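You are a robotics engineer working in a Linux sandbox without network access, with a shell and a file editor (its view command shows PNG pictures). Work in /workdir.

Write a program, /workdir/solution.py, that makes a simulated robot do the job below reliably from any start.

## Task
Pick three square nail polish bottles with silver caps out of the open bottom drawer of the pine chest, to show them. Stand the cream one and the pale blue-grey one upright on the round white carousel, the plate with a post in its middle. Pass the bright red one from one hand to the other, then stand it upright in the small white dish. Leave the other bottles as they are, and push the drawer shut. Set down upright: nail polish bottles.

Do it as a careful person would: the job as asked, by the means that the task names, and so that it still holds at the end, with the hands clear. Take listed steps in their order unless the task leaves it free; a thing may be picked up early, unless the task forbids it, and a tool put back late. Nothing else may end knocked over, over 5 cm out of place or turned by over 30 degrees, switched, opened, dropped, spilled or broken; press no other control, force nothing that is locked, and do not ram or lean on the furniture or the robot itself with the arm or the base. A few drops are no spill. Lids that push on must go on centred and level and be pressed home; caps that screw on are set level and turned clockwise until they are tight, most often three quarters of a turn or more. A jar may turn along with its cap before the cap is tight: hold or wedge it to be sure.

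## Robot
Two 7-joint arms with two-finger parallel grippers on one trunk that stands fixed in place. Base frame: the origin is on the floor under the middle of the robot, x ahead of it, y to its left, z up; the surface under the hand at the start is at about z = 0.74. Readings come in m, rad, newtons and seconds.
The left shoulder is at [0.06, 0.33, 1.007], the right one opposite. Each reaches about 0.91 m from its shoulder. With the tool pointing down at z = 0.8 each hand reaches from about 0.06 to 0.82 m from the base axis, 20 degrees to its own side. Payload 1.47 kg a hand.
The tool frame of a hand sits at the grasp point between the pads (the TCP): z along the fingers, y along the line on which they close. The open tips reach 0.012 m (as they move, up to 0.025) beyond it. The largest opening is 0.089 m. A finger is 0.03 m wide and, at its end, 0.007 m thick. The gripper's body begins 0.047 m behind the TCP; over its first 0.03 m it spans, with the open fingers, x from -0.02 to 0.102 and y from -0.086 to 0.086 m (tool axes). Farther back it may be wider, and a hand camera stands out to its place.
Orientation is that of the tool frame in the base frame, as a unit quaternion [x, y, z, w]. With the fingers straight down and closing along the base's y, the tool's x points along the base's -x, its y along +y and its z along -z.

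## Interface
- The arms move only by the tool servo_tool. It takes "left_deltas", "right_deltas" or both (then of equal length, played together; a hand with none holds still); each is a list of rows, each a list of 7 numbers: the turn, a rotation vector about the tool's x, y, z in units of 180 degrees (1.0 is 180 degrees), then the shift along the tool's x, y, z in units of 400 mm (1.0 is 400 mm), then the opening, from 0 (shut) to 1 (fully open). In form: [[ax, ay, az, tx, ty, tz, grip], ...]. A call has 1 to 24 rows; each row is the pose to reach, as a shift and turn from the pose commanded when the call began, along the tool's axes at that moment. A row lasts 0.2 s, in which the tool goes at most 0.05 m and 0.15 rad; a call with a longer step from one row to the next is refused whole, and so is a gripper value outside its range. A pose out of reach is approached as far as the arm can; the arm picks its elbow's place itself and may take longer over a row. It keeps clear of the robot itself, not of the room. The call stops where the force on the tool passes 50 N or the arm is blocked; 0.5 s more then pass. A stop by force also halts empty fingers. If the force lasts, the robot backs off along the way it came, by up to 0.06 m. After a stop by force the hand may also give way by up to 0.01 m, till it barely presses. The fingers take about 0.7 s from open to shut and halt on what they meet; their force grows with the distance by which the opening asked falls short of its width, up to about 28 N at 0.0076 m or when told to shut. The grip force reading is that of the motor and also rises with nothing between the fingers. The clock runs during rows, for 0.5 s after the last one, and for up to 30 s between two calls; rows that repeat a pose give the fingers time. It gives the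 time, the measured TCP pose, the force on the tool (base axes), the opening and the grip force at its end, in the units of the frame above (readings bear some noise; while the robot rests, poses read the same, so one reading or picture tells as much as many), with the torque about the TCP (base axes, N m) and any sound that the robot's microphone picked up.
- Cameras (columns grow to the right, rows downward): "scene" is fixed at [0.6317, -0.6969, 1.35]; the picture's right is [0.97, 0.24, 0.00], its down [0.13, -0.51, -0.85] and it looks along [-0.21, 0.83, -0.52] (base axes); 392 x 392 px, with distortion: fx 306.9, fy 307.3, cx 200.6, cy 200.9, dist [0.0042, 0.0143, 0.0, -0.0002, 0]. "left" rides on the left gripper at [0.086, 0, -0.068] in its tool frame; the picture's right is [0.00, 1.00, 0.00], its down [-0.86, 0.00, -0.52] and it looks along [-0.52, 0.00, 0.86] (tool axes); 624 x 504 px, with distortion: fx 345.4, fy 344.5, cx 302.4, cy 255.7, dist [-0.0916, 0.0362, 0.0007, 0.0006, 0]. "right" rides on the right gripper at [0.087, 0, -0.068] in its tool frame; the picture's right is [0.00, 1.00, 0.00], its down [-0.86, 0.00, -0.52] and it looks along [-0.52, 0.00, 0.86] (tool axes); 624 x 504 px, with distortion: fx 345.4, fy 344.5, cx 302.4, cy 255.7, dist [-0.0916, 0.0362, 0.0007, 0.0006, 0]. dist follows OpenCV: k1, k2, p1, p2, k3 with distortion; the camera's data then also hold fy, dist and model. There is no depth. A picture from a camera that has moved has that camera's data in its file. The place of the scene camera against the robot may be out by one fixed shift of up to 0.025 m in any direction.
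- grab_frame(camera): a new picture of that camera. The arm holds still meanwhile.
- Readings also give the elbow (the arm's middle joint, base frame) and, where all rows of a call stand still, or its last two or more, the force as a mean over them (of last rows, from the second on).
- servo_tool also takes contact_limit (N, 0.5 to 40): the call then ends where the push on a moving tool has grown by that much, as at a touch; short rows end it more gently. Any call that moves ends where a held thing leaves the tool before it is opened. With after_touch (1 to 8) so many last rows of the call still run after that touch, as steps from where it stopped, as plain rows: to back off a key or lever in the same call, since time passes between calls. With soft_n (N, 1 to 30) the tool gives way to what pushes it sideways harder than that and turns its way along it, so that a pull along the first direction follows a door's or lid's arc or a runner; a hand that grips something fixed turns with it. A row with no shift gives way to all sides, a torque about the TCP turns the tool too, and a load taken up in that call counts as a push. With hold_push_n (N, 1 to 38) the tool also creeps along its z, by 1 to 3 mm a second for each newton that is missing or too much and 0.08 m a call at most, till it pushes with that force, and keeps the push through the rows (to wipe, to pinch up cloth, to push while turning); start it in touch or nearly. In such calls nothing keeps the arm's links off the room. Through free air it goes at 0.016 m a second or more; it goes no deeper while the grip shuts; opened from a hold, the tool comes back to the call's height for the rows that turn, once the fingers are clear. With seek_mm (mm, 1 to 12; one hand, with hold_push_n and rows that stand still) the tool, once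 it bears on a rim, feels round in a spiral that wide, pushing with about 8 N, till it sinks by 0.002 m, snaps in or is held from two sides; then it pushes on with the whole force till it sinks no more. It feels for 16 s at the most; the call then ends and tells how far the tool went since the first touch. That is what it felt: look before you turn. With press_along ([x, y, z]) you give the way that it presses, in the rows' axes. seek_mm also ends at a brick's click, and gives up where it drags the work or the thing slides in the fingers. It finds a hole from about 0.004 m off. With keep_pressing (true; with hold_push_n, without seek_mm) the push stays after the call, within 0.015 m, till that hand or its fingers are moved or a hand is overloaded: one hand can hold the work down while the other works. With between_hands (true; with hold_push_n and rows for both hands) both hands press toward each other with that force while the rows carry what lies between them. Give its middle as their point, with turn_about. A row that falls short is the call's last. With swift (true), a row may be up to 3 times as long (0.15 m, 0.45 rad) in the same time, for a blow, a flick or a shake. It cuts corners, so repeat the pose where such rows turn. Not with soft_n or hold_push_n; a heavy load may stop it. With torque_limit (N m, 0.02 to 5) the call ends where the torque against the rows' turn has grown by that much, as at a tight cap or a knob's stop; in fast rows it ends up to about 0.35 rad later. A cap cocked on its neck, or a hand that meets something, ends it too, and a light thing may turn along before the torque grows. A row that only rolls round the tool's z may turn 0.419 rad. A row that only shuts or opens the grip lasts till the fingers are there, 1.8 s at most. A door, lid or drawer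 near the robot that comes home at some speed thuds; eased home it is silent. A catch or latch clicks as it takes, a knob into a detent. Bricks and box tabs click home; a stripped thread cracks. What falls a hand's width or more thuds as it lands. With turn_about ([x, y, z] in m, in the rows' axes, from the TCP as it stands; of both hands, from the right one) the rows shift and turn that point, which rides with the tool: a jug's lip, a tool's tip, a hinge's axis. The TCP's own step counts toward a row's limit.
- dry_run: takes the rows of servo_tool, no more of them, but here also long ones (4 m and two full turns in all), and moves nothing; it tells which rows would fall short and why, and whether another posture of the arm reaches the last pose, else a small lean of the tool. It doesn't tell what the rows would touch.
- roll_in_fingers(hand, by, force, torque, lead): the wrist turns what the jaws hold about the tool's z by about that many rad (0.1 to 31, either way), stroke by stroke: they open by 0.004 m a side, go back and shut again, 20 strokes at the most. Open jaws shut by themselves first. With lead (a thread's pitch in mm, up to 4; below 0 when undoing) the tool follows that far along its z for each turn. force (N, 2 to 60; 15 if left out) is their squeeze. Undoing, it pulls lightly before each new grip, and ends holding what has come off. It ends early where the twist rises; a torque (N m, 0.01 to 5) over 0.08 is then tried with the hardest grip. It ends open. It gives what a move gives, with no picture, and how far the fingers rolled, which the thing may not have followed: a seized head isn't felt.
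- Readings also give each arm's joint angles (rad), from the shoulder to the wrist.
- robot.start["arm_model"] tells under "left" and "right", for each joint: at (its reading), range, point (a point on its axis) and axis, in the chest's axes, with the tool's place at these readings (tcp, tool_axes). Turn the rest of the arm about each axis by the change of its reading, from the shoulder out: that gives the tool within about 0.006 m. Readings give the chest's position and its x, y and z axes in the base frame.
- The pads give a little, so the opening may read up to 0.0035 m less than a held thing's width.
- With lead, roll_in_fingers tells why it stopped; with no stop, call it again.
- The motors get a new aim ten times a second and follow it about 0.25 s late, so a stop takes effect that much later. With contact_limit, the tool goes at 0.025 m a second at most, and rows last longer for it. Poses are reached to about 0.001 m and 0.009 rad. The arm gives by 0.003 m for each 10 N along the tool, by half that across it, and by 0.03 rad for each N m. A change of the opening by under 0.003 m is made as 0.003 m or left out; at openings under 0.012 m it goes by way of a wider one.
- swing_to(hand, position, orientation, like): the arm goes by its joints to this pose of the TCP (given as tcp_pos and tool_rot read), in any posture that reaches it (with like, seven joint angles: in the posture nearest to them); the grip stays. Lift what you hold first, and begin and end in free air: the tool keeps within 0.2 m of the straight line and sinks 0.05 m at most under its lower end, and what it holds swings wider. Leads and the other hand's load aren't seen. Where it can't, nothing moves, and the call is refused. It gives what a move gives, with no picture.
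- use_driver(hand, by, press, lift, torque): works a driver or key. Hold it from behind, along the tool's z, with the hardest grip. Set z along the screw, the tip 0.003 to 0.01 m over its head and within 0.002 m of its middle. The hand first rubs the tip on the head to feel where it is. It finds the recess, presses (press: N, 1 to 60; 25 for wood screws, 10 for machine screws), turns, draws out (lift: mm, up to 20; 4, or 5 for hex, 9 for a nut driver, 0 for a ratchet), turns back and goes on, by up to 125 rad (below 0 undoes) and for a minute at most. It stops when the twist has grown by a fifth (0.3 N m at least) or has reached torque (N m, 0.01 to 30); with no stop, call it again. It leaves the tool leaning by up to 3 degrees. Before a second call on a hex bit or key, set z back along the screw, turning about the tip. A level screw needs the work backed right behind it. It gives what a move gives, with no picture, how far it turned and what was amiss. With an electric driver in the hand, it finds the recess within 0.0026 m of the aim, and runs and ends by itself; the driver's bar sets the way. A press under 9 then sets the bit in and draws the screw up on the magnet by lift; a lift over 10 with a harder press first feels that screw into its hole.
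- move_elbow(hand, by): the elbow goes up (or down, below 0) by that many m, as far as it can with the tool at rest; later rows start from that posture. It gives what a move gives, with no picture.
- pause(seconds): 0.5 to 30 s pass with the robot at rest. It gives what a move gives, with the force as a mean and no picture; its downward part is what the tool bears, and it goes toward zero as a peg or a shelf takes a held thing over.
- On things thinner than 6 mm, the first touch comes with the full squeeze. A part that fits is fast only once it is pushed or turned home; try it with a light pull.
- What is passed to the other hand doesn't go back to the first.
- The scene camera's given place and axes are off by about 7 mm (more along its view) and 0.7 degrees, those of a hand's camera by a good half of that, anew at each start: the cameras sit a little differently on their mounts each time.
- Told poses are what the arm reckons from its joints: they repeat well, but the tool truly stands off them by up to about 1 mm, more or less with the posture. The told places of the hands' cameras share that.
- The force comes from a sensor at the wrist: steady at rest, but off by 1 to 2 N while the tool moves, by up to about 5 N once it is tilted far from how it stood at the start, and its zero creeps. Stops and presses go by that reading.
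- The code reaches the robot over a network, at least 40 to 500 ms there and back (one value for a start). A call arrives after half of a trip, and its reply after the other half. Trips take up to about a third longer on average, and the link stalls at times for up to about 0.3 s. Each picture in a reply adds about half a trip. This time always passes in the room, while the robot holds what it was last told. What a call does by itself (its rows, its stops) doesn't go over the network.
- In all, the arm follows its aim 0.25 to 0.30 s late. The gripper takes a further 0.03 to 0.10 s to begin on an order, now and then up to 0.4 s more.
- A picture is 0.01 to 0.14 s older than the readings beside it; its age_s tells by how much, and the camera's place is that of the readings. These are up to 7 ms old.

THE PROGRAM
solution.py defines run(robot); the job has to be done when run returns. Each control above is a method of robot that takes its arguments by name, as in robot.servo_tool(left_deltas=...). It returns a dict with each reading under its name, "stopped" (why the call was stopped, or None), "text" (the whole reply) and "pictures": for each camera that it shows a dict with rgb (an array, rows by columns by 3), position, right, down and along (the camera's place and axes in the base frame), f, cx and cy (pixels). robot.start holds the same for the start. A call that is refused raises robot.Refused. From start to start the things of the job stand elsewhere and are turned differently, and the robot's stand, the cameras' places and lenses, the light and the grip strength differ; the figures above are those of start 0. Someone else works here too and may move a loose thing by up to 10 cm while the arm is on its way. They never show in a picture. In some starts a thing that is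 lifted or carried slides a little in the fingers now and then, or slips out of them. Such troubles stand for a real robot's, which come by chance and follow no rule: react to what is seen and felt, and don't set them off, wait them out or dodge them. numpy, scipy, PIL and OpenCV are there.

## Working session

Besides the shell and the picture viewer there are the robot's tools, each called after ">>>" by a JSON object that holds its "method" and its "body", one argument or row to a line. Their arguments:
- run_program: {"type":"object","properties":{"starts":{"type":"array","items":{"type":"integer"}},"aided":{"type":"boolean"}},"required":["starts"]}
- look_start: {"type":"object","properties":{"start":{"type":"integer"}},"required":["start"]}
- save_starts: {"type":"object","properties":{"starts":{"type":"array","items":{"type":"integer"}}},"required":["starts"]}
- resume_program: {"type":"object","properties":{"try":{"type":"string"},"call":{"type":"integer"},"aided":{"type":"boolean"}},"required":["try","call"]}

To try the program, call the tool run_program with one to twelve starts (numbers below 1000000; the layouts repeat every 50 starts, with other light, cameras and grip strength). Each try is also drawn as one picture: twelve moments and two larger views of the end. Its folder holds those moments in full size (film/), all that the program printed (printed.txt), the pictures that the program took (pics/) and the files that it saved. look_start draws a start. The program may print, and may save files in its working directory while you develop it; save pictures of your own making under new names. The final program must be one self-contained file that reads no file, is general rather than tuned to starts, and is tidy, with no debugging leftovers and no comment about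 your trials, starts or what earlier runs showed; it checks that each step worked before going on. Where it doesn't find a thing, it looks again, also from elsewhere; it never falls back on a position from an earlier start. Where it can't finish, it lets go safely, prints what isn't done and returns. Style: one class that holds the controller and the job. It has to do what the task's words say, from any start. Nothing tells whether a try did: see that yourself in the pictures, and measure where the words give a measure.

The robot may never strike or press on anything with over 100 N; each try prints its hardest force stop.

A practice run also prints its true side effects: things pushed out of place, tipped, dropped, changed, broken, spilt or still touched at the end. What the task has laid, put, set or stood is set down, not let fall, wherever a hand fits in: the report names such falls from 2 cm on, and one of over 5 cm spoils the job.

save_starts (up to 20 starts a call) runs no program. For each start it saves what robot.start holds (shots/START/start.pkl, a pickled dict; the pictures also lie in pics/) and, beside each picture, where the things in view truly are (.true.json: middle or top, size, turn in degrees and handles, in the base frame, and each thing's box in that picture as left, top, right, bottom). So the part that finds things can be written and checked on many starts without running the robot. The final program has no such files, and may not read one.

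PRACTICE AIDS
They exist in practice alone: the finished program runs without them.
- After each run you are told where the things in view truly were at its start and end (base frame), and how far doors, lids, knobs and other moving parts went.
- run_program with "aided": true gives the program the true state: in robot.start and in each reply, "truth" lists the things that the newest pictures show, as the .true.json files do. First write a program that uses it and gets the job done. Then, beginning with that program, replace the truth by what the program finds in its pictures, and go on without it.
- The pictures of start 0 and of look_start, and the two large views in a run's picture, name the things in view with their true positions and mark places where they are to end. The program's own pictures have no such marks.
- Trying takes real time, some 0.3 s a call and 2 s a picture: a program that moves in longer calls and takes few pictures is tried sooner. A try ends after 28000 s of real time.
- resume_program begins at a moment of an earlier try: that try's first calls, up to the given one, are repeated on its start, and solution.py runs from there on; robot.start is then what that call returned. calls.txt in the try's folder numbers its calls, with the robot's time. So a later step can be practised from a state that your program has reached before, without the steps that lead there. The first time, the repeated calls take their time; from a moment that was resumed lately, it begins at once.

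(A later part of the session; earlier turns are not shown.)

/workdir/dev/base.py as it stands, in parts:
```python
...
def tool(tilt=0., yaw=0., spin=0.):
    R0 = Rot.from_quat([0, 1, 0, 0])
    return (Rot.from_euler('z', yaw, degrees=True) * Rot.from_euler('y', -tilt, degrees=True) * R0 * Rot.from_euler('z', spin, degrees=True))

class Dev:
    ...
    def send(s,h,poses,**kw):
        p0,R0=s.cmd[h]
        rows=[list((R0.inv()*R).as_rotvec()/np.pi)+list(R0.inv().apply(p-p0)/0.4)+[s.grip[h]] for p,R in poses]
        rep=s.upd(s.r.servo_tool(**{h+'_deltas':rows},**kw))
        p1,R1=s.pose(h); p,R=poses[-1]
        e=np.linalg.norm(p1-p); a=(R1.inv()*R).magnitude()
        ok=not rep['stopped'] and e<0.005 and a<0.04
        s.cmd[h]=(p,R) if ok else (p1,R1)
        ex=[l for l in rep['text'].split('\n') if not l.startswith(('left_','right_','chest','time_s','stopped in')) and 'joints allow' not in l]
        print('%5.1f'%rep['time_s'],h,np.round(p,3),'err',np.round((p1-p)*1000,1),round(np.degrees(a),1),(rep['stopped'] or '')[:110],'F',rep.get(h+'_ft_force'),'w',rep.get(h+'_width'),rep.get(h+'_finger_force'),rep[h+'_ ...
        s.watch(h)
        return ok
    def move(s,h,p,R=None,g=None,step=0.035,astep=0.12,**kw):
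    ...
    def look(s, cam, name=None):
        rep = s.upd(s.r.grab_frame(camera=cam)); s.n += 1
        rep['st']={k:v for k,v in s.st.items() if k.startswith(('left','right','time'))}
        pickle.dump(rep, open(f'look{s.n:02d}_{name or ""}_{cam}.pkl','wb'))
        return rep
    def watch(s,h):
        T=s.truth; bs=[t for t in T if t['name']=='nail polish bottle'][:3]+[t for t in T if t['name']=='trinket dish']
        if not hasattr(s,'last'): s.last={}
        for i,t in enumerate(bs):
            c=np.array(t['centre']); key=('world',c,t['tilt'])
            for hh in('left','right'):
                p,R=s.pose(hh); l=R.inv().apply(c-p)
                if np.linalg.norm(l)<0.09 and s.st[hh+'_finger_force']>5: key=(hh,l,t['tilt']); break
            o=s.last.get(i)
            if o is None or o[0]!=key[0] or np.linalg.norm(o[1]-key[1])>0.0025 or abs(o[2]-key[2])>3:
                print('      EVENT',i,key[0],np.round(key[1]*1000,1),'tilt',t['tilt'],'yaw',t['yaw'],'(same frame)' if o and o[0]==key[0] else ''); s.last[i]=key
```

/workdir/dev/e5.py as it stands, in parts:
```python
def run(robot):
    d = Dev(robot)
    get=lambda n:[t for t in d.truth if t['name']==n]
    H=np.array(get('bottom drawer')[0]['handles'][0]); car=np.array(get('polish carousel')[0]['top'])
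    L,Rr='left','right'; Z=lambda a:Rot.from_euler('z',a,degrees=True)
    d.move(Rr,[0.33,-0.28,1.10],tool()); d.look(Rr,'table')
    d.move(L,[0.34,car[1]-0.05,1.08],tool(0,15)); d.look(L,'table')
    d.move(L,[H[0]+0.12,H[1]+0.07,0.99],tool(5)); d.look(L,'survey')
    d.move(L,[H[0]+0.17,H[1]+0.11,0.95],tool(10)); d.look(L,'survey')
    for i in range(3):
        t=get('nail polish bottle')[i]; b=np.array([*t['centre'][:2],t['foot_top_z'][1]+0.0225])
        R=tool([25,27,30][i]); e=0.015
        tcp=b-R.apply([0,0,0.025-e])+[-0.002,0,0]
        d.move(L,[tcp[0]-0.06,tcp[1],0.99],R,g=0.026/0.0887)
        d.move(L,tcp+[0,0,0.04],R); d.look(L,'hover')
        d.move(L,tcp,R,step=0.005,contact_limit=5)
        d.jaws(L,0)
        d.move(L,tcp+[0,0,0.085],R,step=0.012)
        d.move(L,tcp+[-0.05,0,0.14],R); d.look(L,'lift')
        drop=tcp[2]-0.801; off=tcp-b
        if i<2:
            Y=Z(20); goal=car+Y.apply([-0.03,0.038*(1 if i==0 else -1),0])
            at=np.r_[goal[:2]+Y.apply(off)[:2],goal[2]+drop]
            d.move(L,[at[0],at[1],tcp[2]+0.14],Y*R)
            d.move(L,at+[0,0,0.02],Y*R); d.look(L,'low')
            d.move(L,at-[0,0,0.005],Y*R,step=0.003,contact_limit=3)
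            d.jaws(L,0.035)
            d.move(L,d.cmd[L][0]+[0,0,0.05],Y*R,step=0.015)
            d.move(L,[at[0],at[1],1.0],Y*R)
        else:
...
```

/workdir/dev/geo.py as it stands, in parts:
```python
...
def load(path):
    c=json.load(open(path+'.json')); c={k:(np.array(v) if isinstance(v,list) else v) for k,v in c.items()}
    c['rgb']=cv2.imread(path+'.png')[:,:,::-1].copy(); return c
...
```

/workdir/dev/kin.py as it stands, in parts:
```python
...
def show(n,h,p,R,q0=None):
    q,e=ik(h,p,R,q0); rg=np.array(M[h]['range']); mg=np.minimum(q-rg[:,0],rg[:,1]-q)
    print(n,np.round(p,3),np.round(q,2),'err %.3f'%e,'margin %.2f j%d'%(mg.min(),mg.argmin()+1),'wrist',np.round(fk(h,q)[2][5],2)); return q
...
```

View /tmp/m1.png

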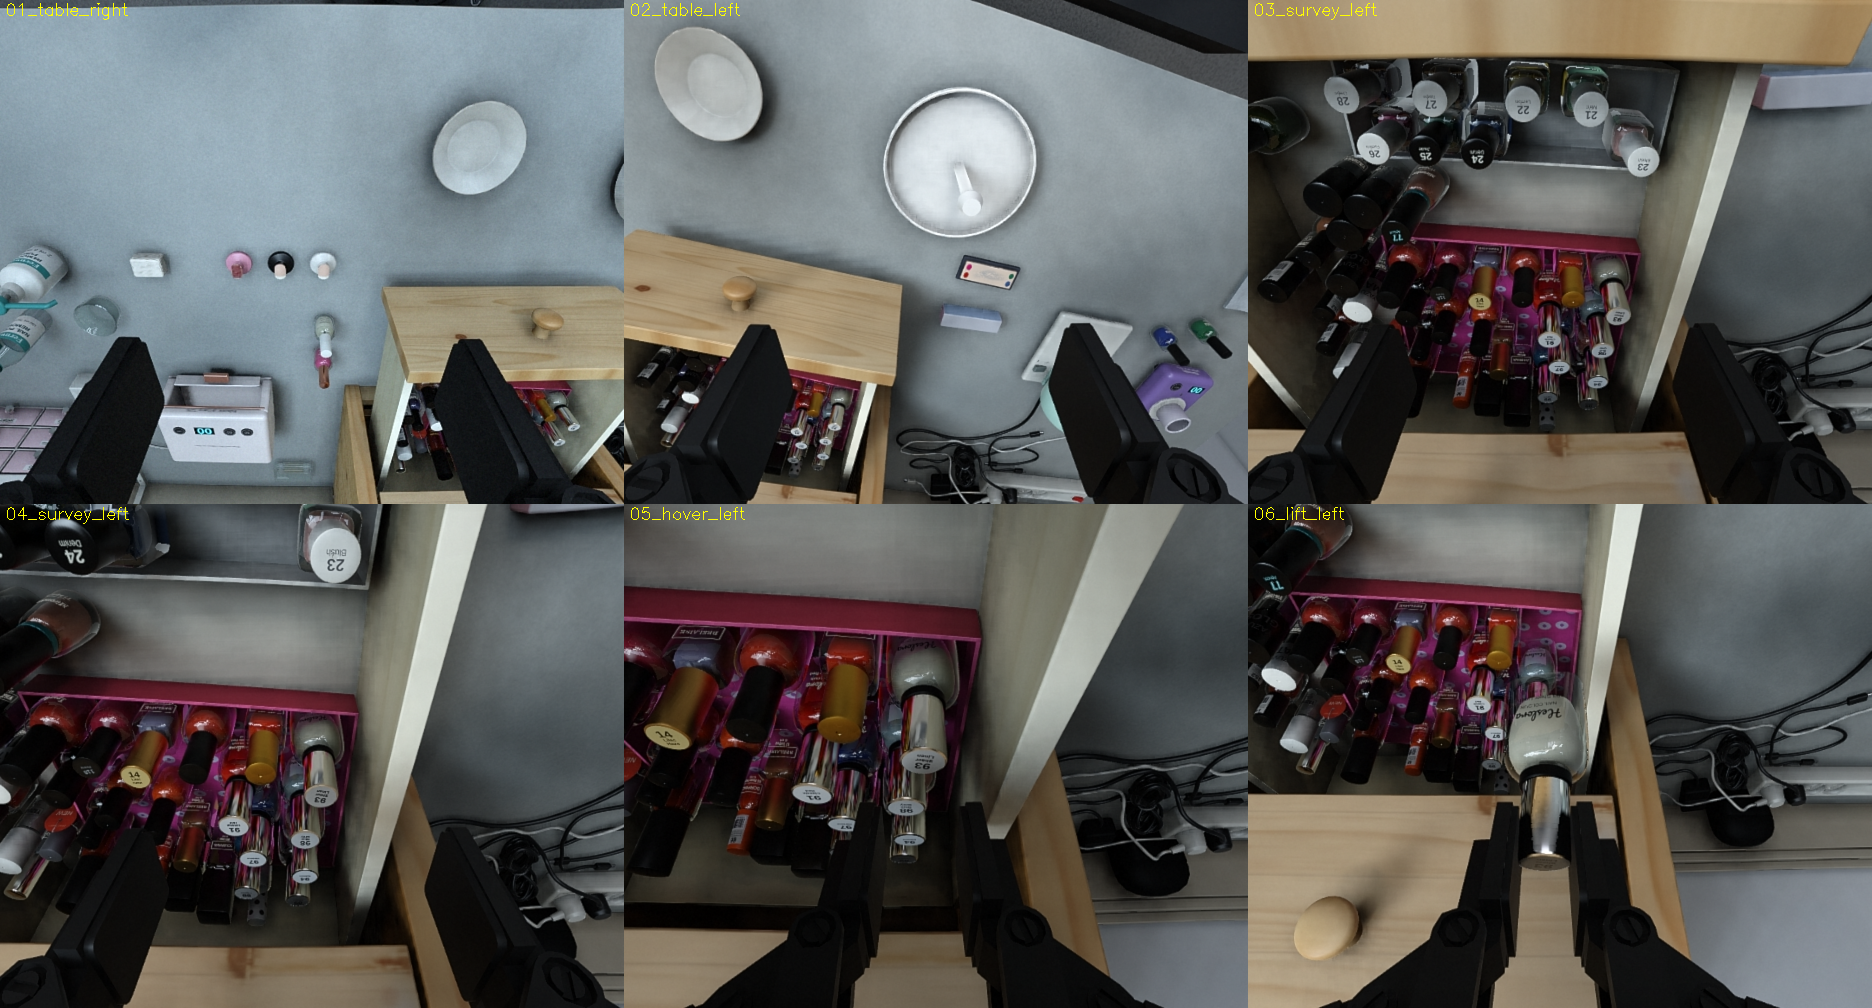

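```bash
cd /workdir; python3 - <<'E'
import pickle,numpy as np
r=pickle.load(open('runs/007_start3/look04_survey_left.pkl','rb'))
T=r['truth']
H=[t for t in T if t['name']=='bottom drawer'][0]
print(H)
h=np.array(H['handles'][0])-[0.505,0.002,0.87]
for t in T:
    if t['name']!='bottom drawer': print(t['name'],np.round(np.array(t['centre'])-h,3),t['size'],t.get('foot_top_z'),t.get('yaw'),t.get('moves'))
E
cat > dev/clear.py <<'E'
import numpy as np,sys
sys.path.insert(0,'/workdir/dev')
from base import tool
def box(x,y,z,n=3):
    g=np.meshgrid(*[np.linspace(a,b,max(2,int(abs(b-a)/n)+1)) for a,b in (x,y,z)]); return np.stack([a.ravel() for a in g],1)
def hand(w):
    P=[]
    for s in(1,-1):
        for b in (box((-15,15),(w/2,w/2+7),(-15,25)),box((-9,9),(w/2+7,w/2+14),(-15,11)),box((-14,14),(w/2,w/2+16.5),(-28,-15),4),box((-14,14),(30,48),(-40,-28),7),box((-14,14),(48,66),(-60,-36),7)):
            P.append(b*[1,s,1])
    P+=[box((-22,32),(-52,52),(-90,-47),13),box((-57,-30),(-18,18),(-122,-86),12),box((75,112),(-25,25),(-103,-70),12),box((-38,38),(-38,38),(-200,-90),19)]
    return np.vstack(P)
caps=dict(cream=(716,124,10,875),blue=(752,116,10,877),red=(739,75,10,877),cob=(773,83,10,877),mauve=(796,117,10,877),teal=(819,74,10,877),gold=(708,92,9,867),blk=(708,55,9,867),g14=(707,25,10,870),g2=(801,29,10,870))
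def clear(name,gone,tilt,head,w,e,dx=0,dy=0):
    R=tool(tilt,head); c=caps[name]; top=np.array([c[0],c[1],c[3]])
    P=R.apply(hand(w)-[0,0,25-e])+top+tool(0,head).apply([dx,dy,0])
    out={}
    for k,(x,y,r,z) in caps.items():
        if k==name or k in gone: continue
        a=np.hypot(P[:,0]-x,P[:,1]-y)-r; b=P[:,2]-z
        out[k]=np.where((a>0)&(b>0),np.hypot(a,b),np.maximum(a,b)).min()
    a=np.abs(P[:,1]-155.5)-5.5; b=P[:,2]-893
    out['wall']=np.where((a>0)&(b>0),np.hypot(a,b),np.maximum(a,b)).min()
    a=780-P[:,0]; b=925-P[:,2]
    out['chest']=np.where((a>0)&(b>0),np.hypot(a,b),np.maximum(a,b)).min()
    out['knob']=(np.linalg.norm(P-[765,2,1020],axis=1)-20).min()
    k=min(out,key=out.get); return out[k],k
if __name__=='__main__':
  for name,gone in(('cream',()),('blue',('cream',)),('red',('cream','blue'))):
    print(name)
    for head in(-30,-15,0,15,30,45,60,75,90):
        s='%4d'%head
        for tilt in(10,20,30,40):
            b=max((clear(name,gone,tilt,head,26,15,dx)+(dx,) for dx in(-4,0,4)),key=lambda t:t[0])
            s+='   t%d %5.1f %-5s %2d'%((tilt,)+b)
        print(s)
E
python3 dev/clear.py
```

```text
{'name': 'bottom drawer', 'centre': [0.693, 0.002, 0.831], 'handles': [[0.505, 0.002, 0.87]], 'moves': 'slides', 'axis': [-1.0, 0.0, 0.0], 'now': 0.253, 'shut_open': [0.0, 0.27]}
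nail polish bottle [0.716 0.124 0.827] [0.033, 0.031, 0.051] [0.801, 0.853] -78.0 None
cream
 -30   t10  -1.3 wall  -4   t20  -2.8 wall  -4   t30  -3.9 wall  -4   t40  -5.2 wall  -4
 -15   t10  -2.0 wall  -4   t20  -2.9 wall  -4   t30  -3.7 wall  -4   t40  -5.0 wall  -4
   0   t10  -1.0 wall  -4   t20  -1.0 wall  -4   t30  -3.3 wall  -4   t40  -3.5 wall  -4
  15   t10  -1.4 wall   4   t20  -1.3 wall   4   t30  -1.2 wall   4   t40  -1.0 wall   4
  30   t10  -1.9 wall   0   t20  -1.2 gold   4   t30  -0.8 gold   4   t40  -0.9 gold   4
  45   t10   1.5 gold   4   t20   1.1 wall   4   t30   0.2 wall   4   t40  -0.3 wall   4
  60   t10   0.2 blue   4   t20   0.3 blue   4   t30   1.7 wall   4   t40   1.2 wall   4
  75   t10  -0.1 blue   4   t20  -0.1 blue   0   t30   0.1 blue   4   t40   0.2 blue   4
  90   t10  -2.0 chest -4   t20  -2.0 chest -4   t30  -5.8 knob   4   t40  -7.8 knob  -4
blue
 -30   t10 -11.7 chest  4   t20   0.7 chest  4   t30  -1.3 wall  -4   t40  -4.8 wall  -4
 -15   t10 -10.9 chest  4   t20   2.7 wall   4   t30  -1.5 wall   0   t40  -3.3 wall  -4
   0   t10  -7.5 chest  4   t20   4.0 red    4   t30   3.8 cob    4   t40   3.6 cob    4
  15   t10 -10.9 chest  4   t20   3.2 cob    4   t30   2.9 cob    0   t40   3.7 cob    0
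  30   t10 -11.7 chest  4   t20   0.7 chest  4   t30   2.4 cob    4   t40   2.1 cob    0
  45   t10 -17.0 chest  4   t20 -10.1 chest  4   t30  -5.3 chest  4   t40   1.1 chest  4
  60   t10 -23.4 chest  0   t20 -21.8 chest  4   t30 -15.7 chest  4   t40 -10.0 chest  4
  75   t10 -23.6 chest  4   t20 -22.6 chest -4   t30 -19.6 chest -4   t40 -14.6 chest  4
  90   t10 -24.0 chest -4   t20 -24.0 chest -4   t30 -24.0 chest -4   t40 -24.0 chest -4
red
 -30   t10   1.3 chest  4   t20   0.9 cob    4   t30  -2.7 wall   4   t40  -3.8 wall  -4
 -15   t10   1.5 blk    4   t20   2.3 blk    4   t30   2.7 blk    4   t40   2.7 blk    4
   0   t10   4.6 blk    4   t20   5.6 cob    0   t30   5.6 blk    4   t40   5.2 blk    4
  15   t10   0.4 gold   4   t20   6.7 cob   -4   t30   5.8 cob   -4   t40   5.4 cob   -4
  30   t10   1.3 gold   4   t20   3.0 gold   0   t30   3.2 gold   0   t40   2.7 cob    0
  45   t10  -6.0 chest  4   t20  -0.0 chest  4   t30   3.3 cob    4   t40   2.7 cob    4
  60   t10 -15.5 chest  4   t20 -10.1 chest  4   t30  -5.8 chest  4   t40  -2.2 chest  4
  75   t10 -22.1 chest  4   t20 -18.9 chest  4   t30 -15.8 chest  4   t40 -12.8 chest  4
  90   t10 -23.4 chest -4   t20 -22.6 chest -4   t30 -19.6 chest -4   t40 -14.6 chest -4Traceback (most recent call last):
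  File "<stdin>", line 8, in <module>
KeyError: 'centre'
```

```bash
cd /workdir; python3 - <<'E'
import pickle,numpy as np
r=pickle.load(open('runs/007_start3/look04_survey_left.pkl','rb'))
T=r['truth']
for t in T[:8]: print({k:v for k,v in t.items() if k!='box'})
for t in T[8:]:
    c=t.get('centre',t.get('top'))
    print(t['name'][:12],c,t.get('size'),t.get('foot_top_z'),end=' | ')
E
cat > /tmp/o.py <<'E'
import sys; sys.path.insert(0,'/workdir/dev')
from clear import *
for e in(11,13,15):
  print('e',e)
  for head in(0,40,50,60,70):
    s='%4d'%head
    for tilt in(10,20,30):
        b=max(((min(c[0],(w-20)/2-abs(dy)),c[1],w,dx,dy) for w in(24,25,26) for dx in(0,3,6) for dy in(-.5,0,.5) for c in [clear('cream',(),tilt,head,w,e,dx,dy)]),key=lambda t:t[0])
        s+='   t%d %4.1f %-5s w%d dx%d dy%4.1f'%((tilt,)+b)
    print(s)
E
python3 /tmp/o.py
```

```text
{'name': 'nail polish bottle', 'centre': [0.716, 0.124, 0.827], 'size': [0.033, 0.031, 0.051], 'yaw': -78.0, 'tilt': 0, 'foot_top_z': [0.801, 0.853]}
{'name': 'polish carousel', 'top': [0.36, 0.2, 0.758], 'size': [0.114, 0.114], 'yaw': -90.0}
{'name': 'nail polish bottle', 'centre': [0.752, 0.116, 0.828], 'size': [0.033, 0.031, 0.053], 'yaw': -84.0, 'tilt': 0, 'foot_top_z': [0.801, 0.854]}
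{'name': 'nail polish bottle', 'centre': [0.739, 0.075, 0.828], 'size': [0.033, 0.031, 0.053], 'yaw': -90.0, 'tilt': 0, 'foot_top_z': [0.801, 0.854]}
{'name': 'trinket dish', 'centre': [0.342, -0.075, 0.752], 'size': [0.11, 0.11, 0.024], 'yaw': 175.0, 'tilt': 0, 'foot_top_z': [0.74, 0.764]}
{'name': 'bottom drawer', 'centre': [0.693, 0.002, 0.831], 'handles': [[0.505, 0.002, 0.87]], 'moves': 'slides', 'axis': [-1.0, 0.0, 0.0], 'now': 0.253, 'shut_open': [0.0, 0.27]}
{'name': 'brush cap', 'centre': [0.716, 0.124, 0.843], 'size': [0.02, 0.02, 0.064], 'yaw': -78.0, 'tilt': 0, 'foot_top_z': [0.811, 0.875]}
{'name': 'brush cap', 'centre': [0.708, 0.092, 0.839], 'size': [0.018, 0.018, 0.056], 'yaw': -96.0, 'tilt': 0, 'foot_top_z': [0.81, 0.867]}
brush cap [0.739, 0.075, 0.844] [0.02, 0.02, 0.066] [0.811, 0.877] | brush cap [0.708, 0.055, 0.838] [0.017, 0.017, 0.059] [0.808, 0.867] | brush cap [0.752, 0.116, 0.844] [0.02, 0.02, 0.066] [0.811, 0.877] | brush cap [0.602, 0.125, 0.84] [0.018, 0.018, 0.058] [0.811, 0.869] | brush cap [0.707, 0.025, 0.84] [0.018, 0.018, 0.059] [0.81, 0.87] | brush cap [0.773, 0.083, 0.844] [0.02, 0.02, 0.066] [0.811, 0.877] | nail polish  [0.708, 0.092, 0.825] [0.026, 0.026, 0.046] [0.801, 0.848] | brush cap [0.575, 0.094, 0.84] [0.018, 0.018, 0.058] [0.811, 0.869] | e 11
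   0   t10  0.5 wall  w24 dx0 dy-0.5   t20  0.5 wall  w24 dx0 dy-0.5   t30  0.1 wall  w24 dx0 dy-0.5
  40   t10  1.1 wall  w24 dx0 dy-0.5   t20  1.7 gold  w25 dx3 dy-0.5   t30  1.5 wall  w24 dx3 dy-0.5
  50   t10  2.7 wall  w26 dx3 dy 0.0   t20  2.1 wall  w25 dx3 dy 0.0   t30  2.0 gold  w25 dx6 dy 0.0
  60   t10  3.0 blue  w26 dx6 dy 0.0   t20  3.0 wall  w26 dx3 dy 0.0   t30  3.0 gold  w26 dx6 dy 0.0
  70   t10  2.5 blue  w26 dx6 dy 0.5   t20  3.0 blue  w26 dx6 dy 0.0   t30  3.0 blue  w26 dx6 dy 0.0
e 13
   0   t10  0.5 wall  w24 dx0 dy-0.5   t20  0.5 wall  w24 dx0 dy-0.5   t30 -1.6 wall  w24 dx0 dy-0.5
  40   t10  1.2 gold  w26 dx3 dy-0.5   t20  1.5 wall  w24 dx3 dy-0.5   t30  1.2 wall  w24 dx3 dy-0.5
  50   t10  2.5 wall  w25 dx3 dy 0.0   t20  2.0 gold  w25 dx6 dy 0.0   t30  2.1 gold  w25 dx6 dy 0.0
  60   t10  2.1 blue  w25 dx6 dy 0.0   t20  2.9 blue  w26 dx6 dy 0.0   t30  3.0 gold  w26 dx6 dy 0.0
  70   t10  1.4 blue  w24 dx6 dy 0.5   t20  2.0 blue  w24 dx6 dy 0.0   t30  2.5 blue  w25 dx6 dy 0.0
e 15
   0   t10  0.5 wall  w24 dx0 dy-0.5   t20  0.5 wall  w24 dx0 dy-0.5   t30 -2.0 wall  w24 dx0 dy-0.5
  40   t10  1.0 gold  w26 dx3 dy-0.5   t20  1.4 wall  w24 dx3 dy-0.5   t30  0.6 wall  w24 dx3 dy-0.5
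  50   t10  2.5 wall  w25 dx3 dy 0.0   t20  1.6 gold  w25 dx6 dy 0.0   t30  1.8 gold  w25 dx6 dy 0.0
  60   t10  2.0 blue  w24 dx6 dy 0.0   t20  2.0 blue  w24 dx6 dy 0.0   t30  2.6 blue  w26 dx6 dy 0.0
  70   t10  1.2 blue  w24 dx6 dy 0.5   t20  1.3 blue  w24 dx6 dy 0.5   t30  1.7 blue  w24 dx6 dy 0.0
```

```bash
cd /workdir; cat > /tmp/k.py <<'E'
import sys; sys.path.insert(0,'/workdir/dev')
from kin import *
print(np.round(M['left']['range'],2).tolist())
for hx,hy in[(0.555,-0.098),(0.555,-0.15),(0.555,0.103),(0.505,0.103),(0.505,-0.098),(0.605,0)]:
    top=np.array([hx+0.211,hy+0.122,0.875])
    for head,tilt in((57,28),(50,35)):
      for dz in(0,0.09):
        R=tool(tilt,head); show('%.3f %.3f h%d t%d'%(hx,hy,head,tilt),'left',top-R.apply([0,0,0.012])+[0,0,dz],R)
E
python3 /tmp/k.py
```

```text
[[-3.05, 3.05], [-2.02, 2.06], [-3.05, 3.05], [-0.05, 3.16], [-3.05, 3.05], [-1.66, 3.11], [-3.05, 3.05]]
0.555 -0.098 h57 t28 [0.763 0.019 0.886] [ 0.59  1.27 -0.14  0.39 -0.37  1.38 -1.57] err 0.127 margin 0.44 j4 wrist [ 0.6  -0.01  1.09]
0.555 -0.098 h57 t28 [0.763 0.019 0.976] [ 0.6   1.14 -0.17  0.39 -0.34  1.45 -1.63] err 0.180 margin 0.44 j4 wrist [ 0.59 -0.01  1.17]
0.555 -0.098 h50 t35 [0.762 0.019 0.885] [ 0.61  1.29 -0.1   0.39 -0.52  1.36 -1.61] err 0.065 margin 0.44 j4 wrist [ 0.6  -0.03  1.08]
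0.555 -0.098 h50 t35 [0.762 0.019 0.975] [ 0.62  1.16 -0.14  0.39 -0.48  1.43 -1.69] err 0.113 margin 0.44 j4 wrist [ 0.58 -0.02  1.16]
0.555 -0.150 h57 t28 [ 0.763 -0.033  0.886] [ 0.65  1.27 -0.18  0.4  -0.32  1.32 -1.52] err 0.218 margin 0.45 j4 wrist [ 0.59 -0.04  1.09]
0.555 -0.150 h57 t28 [ 0.763 -0.033  0.976] [ 0.67  1.16 -0.26  0.4  -0.26  1.39 -1.59] err 0.269 margin 0.45 j4 wrist [ 0.57 -0.04  1.16]
0.555 -0.150 h50 t35 [ 0.762 -0.033  0.885] [ 0.68  1.3  -0.17  0.39 -0.46  1.3  -1.58] err 0.162 margin 0.45 j4 wrist [ 0.58 -0.06  1.07]
0.555 -0.150 h50 t35 [ 0.762 -0.033  0.975] [ 0.7   1.18 -0.27  0.39 -0.37  1.36 -1.66] err 0.206 margin 0.45 j4 wrist [ 0.56 -0.05  1.15]
0.555 0.103 h57 t28 [0.763 0.22  0.886] [ 0.29  0.84 -0.    1.14 -0.53  1.08 -1.63] err 0.000 margin 1.19 j4 wrist [0.63 0.16 1.1 ]
0.555 0.103 h57 t28 [0.763 0.22  0.976] [ 0.3   0.8   0.    0.96 -0.49  1.28 -1.73] err 0.000 margin 1.01 j4 wrist [0.63 0.15 1.19]
0.555 0.103 h50 t35 [0.762 0.22  0.885] [ 0.3   0.76 -0.    1.31 -0.71  0.94 -1.58] err 0.000 margin 1.30 j2 wrist [0.61 0.16 1.09]
0.555 0.103 h50 t35 [0.762 0.22  0.975] [ 0.31  0.68  0.    1.2  -0.64  1.1  -1.71] err 0.000 margin 1.25 j4 wrist [0.61 0.15 1.17]
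0.505 0.103 h57 t28 [0.713 0.22  0.886] [ 0.3   0.64 -0.    1.46 -0.57  0.98 -1.54] err 0.000 margin 1.42 j2 wrist [0.59 0.17 1.1 ]
0.505 0.103 h57 t28 [0.713 0.22  0.976] [ 0.31  0.56  0.    1.33 -0.52  1.16 -1.64] err 0.000 margin 1.38 j4 wrist [0.58 0.16 1.19]
0.505 0.103 h50 t35 [0.712 0.22  0.885] [ 0.32  0.59  0.    1.58 -0.77  0.88 -1.48] err 0.000 margin 1.47 j2 wrist [0.57 0.16 1.09]
0.505 0.103 h50 t35 [0.712 0.22  0.975] [ 0.33  0.49  0.    1.49 -0.68  1.03 -1.62] err 0.000 margin 1.44 j7 wrist [0.56 0.16 1.17]
0.505 -0.098 h57 t28 [0.713 0.019 0.886] [ 0.6   1.22 -0.    0.44 -0.49  1.5  -1.51] err 0.000 margin 0.49 j4 wrist [ 0.59 -0.03  1.11]
0.505 -0.098 h57 t28 [0.713 0.019 0.976] [ 0.62  1.12 -0.07  0.39 -0.43  1.59 -1.58] err 0.057 margin 0.45 j4 wrist [ 0.57 -0.03  1.19]
0.505 -0.098 h50 t35 [0.712 0.019 0.885] [ 0.62  1.    0.    0.87 -0.64  1.28 -1.45] err 0.000 margin 0.92 j4 wrist [ 0.57 -0.04  1.09]
0.505 -0.098 h50 t35 [0.712 0.019 0.975] [ 0.64  1.04 -0.    0.56 -0.61  1.51 -1.6 ] err 0.000 margin 0.62 j4 wrist [ 0.56 -0.04  1.18]
0.605 0.000 h57 t28 [0.813 0.117 0.886] [ 0.44  1.27 -0.13  0.4  -0.37  1.31 -1.7 ] err 0.119 margin 0.45 j4 wrist [0.65 0.07 1.09]
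0.605 0.000 h57 t28 [0.813 0.117 0.976] [ 0.45  1.15 -0.16  0.39 -0.34  1.38 -1.75] err 0.171 margin 0.45 j4 wrist [0.63 0.08 1.17]
0.605 0.000 h50 t35 [0.812 0.117 0.885] [ 0.45  1.29 -0.08  0.39 -0.53  1.29 -1.74] err 0.047 margin 0.44 j4 wrist [0.64 0.06 1.08]
0.605 0.000 h50 t35 [0.812 0.117 0.975] [ 0.46  1.17 -0.12  0.39 -0.49  1.35 -1.81] err 0.093 margin 0.44 j4 wrist [0.63 0.06 1.16]
```

```bash
cd /workdir; python3 - <<'E'
s=open('dev/base.py').read()
s=s[:s.index('    def watch')]
s=s.replace("print('%5.1f'%rep['time_s'],","print('%5.1f'%rep['time_s'],").replace(",rep[h+'_joint angles'],ex)",",rep[h+'_joint angles'],ex,file=s.f,flush=True)")
s=s.replace("s.n=0;","s.n=0; s.f=open('log.txt','w'); s.tl=[];")
s+='''    def watch(s,h):
        T=[t for t in s.truth if 'centre' in t and (t['name']!='nail polish bottle' or t['size'][0]>0.03)]
        s.tl.append((s.st['time_s'],{k:v for k,v in s.st.items() if k.startswith(('left','right'))},s.truth)); pickle.dump(s.tl,open('truthlog.pkl','wb'))
'''
open('dev/base.py','w').write(s)
e=open('dev/e5.py').read()
a=e.index("    d.move(Rr,[0.33,-0.28,1.10],tool()); d.look"); b=e.index("    for i in range(3)")
e=e[:a]+'''    d.move(Rr,[0.34,-0.20,1.05],tool(-28)); d.look(Rr,'cal')
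    d.move(L,[0.34,0.20,1.05],tool(-28,10)); d.look(L,'cal')
    d.move(Rr,[0.33,-0.28,1.10],tool(),g=0); d.look(Rr,'table')
    d.move(L,[0.36,0.03,1.10],tool(8),g=0); d.look(L,'front')
    d.move(L,[H[0]+0.11,H[1]+0.01,1.0],tool(12)); d.look(L,'survey')
    d.move(L,[H[0]+0.11,H[1]+0.12,1.0],tool(12)); d.look(L,'survey')
    d.move(L,[H[0]+0.19,H[1]+0.06,0.96],tool(22)); d.look(L,'survey')
    d.move(L,[H[0]+0.19,H[1]+0.12,0.96],tool(22)); d.look(L,'survey')
'''+e[b:]
e=e.replace("+[-0.002,0,0]","+[-0.002,-0.0007*(i==0),0]").replace("g=0.026/0.0887","g=[0.0245,0.026,0.026][i]/0.0887").replace("tool([25,27,30][i])","tool([22,27,30][i])")
e=e.replace("d.move(L,tcp+[0,0,0.04],R); d.look(L,'hover')","d.move(L,tcp+[0,0,0.06],R); d.look(L,'hover'); d.move(L,tcp+[0,0,0.035],R); d.look(L,'hover')")
e=e.replace("Y=Z(20); goal=car+Y.apply([-0.03,0.038*(1 if i==0 else -1),0])","Y=Z(60); goal=car+Y.apply([-0.03,0.038*(1 if i==0 else -1),0])")
open('dev/e6.py','w').write(e)
E
cat dev/base.py dev/e6.py > solution.py
```

```text
(no output)
```

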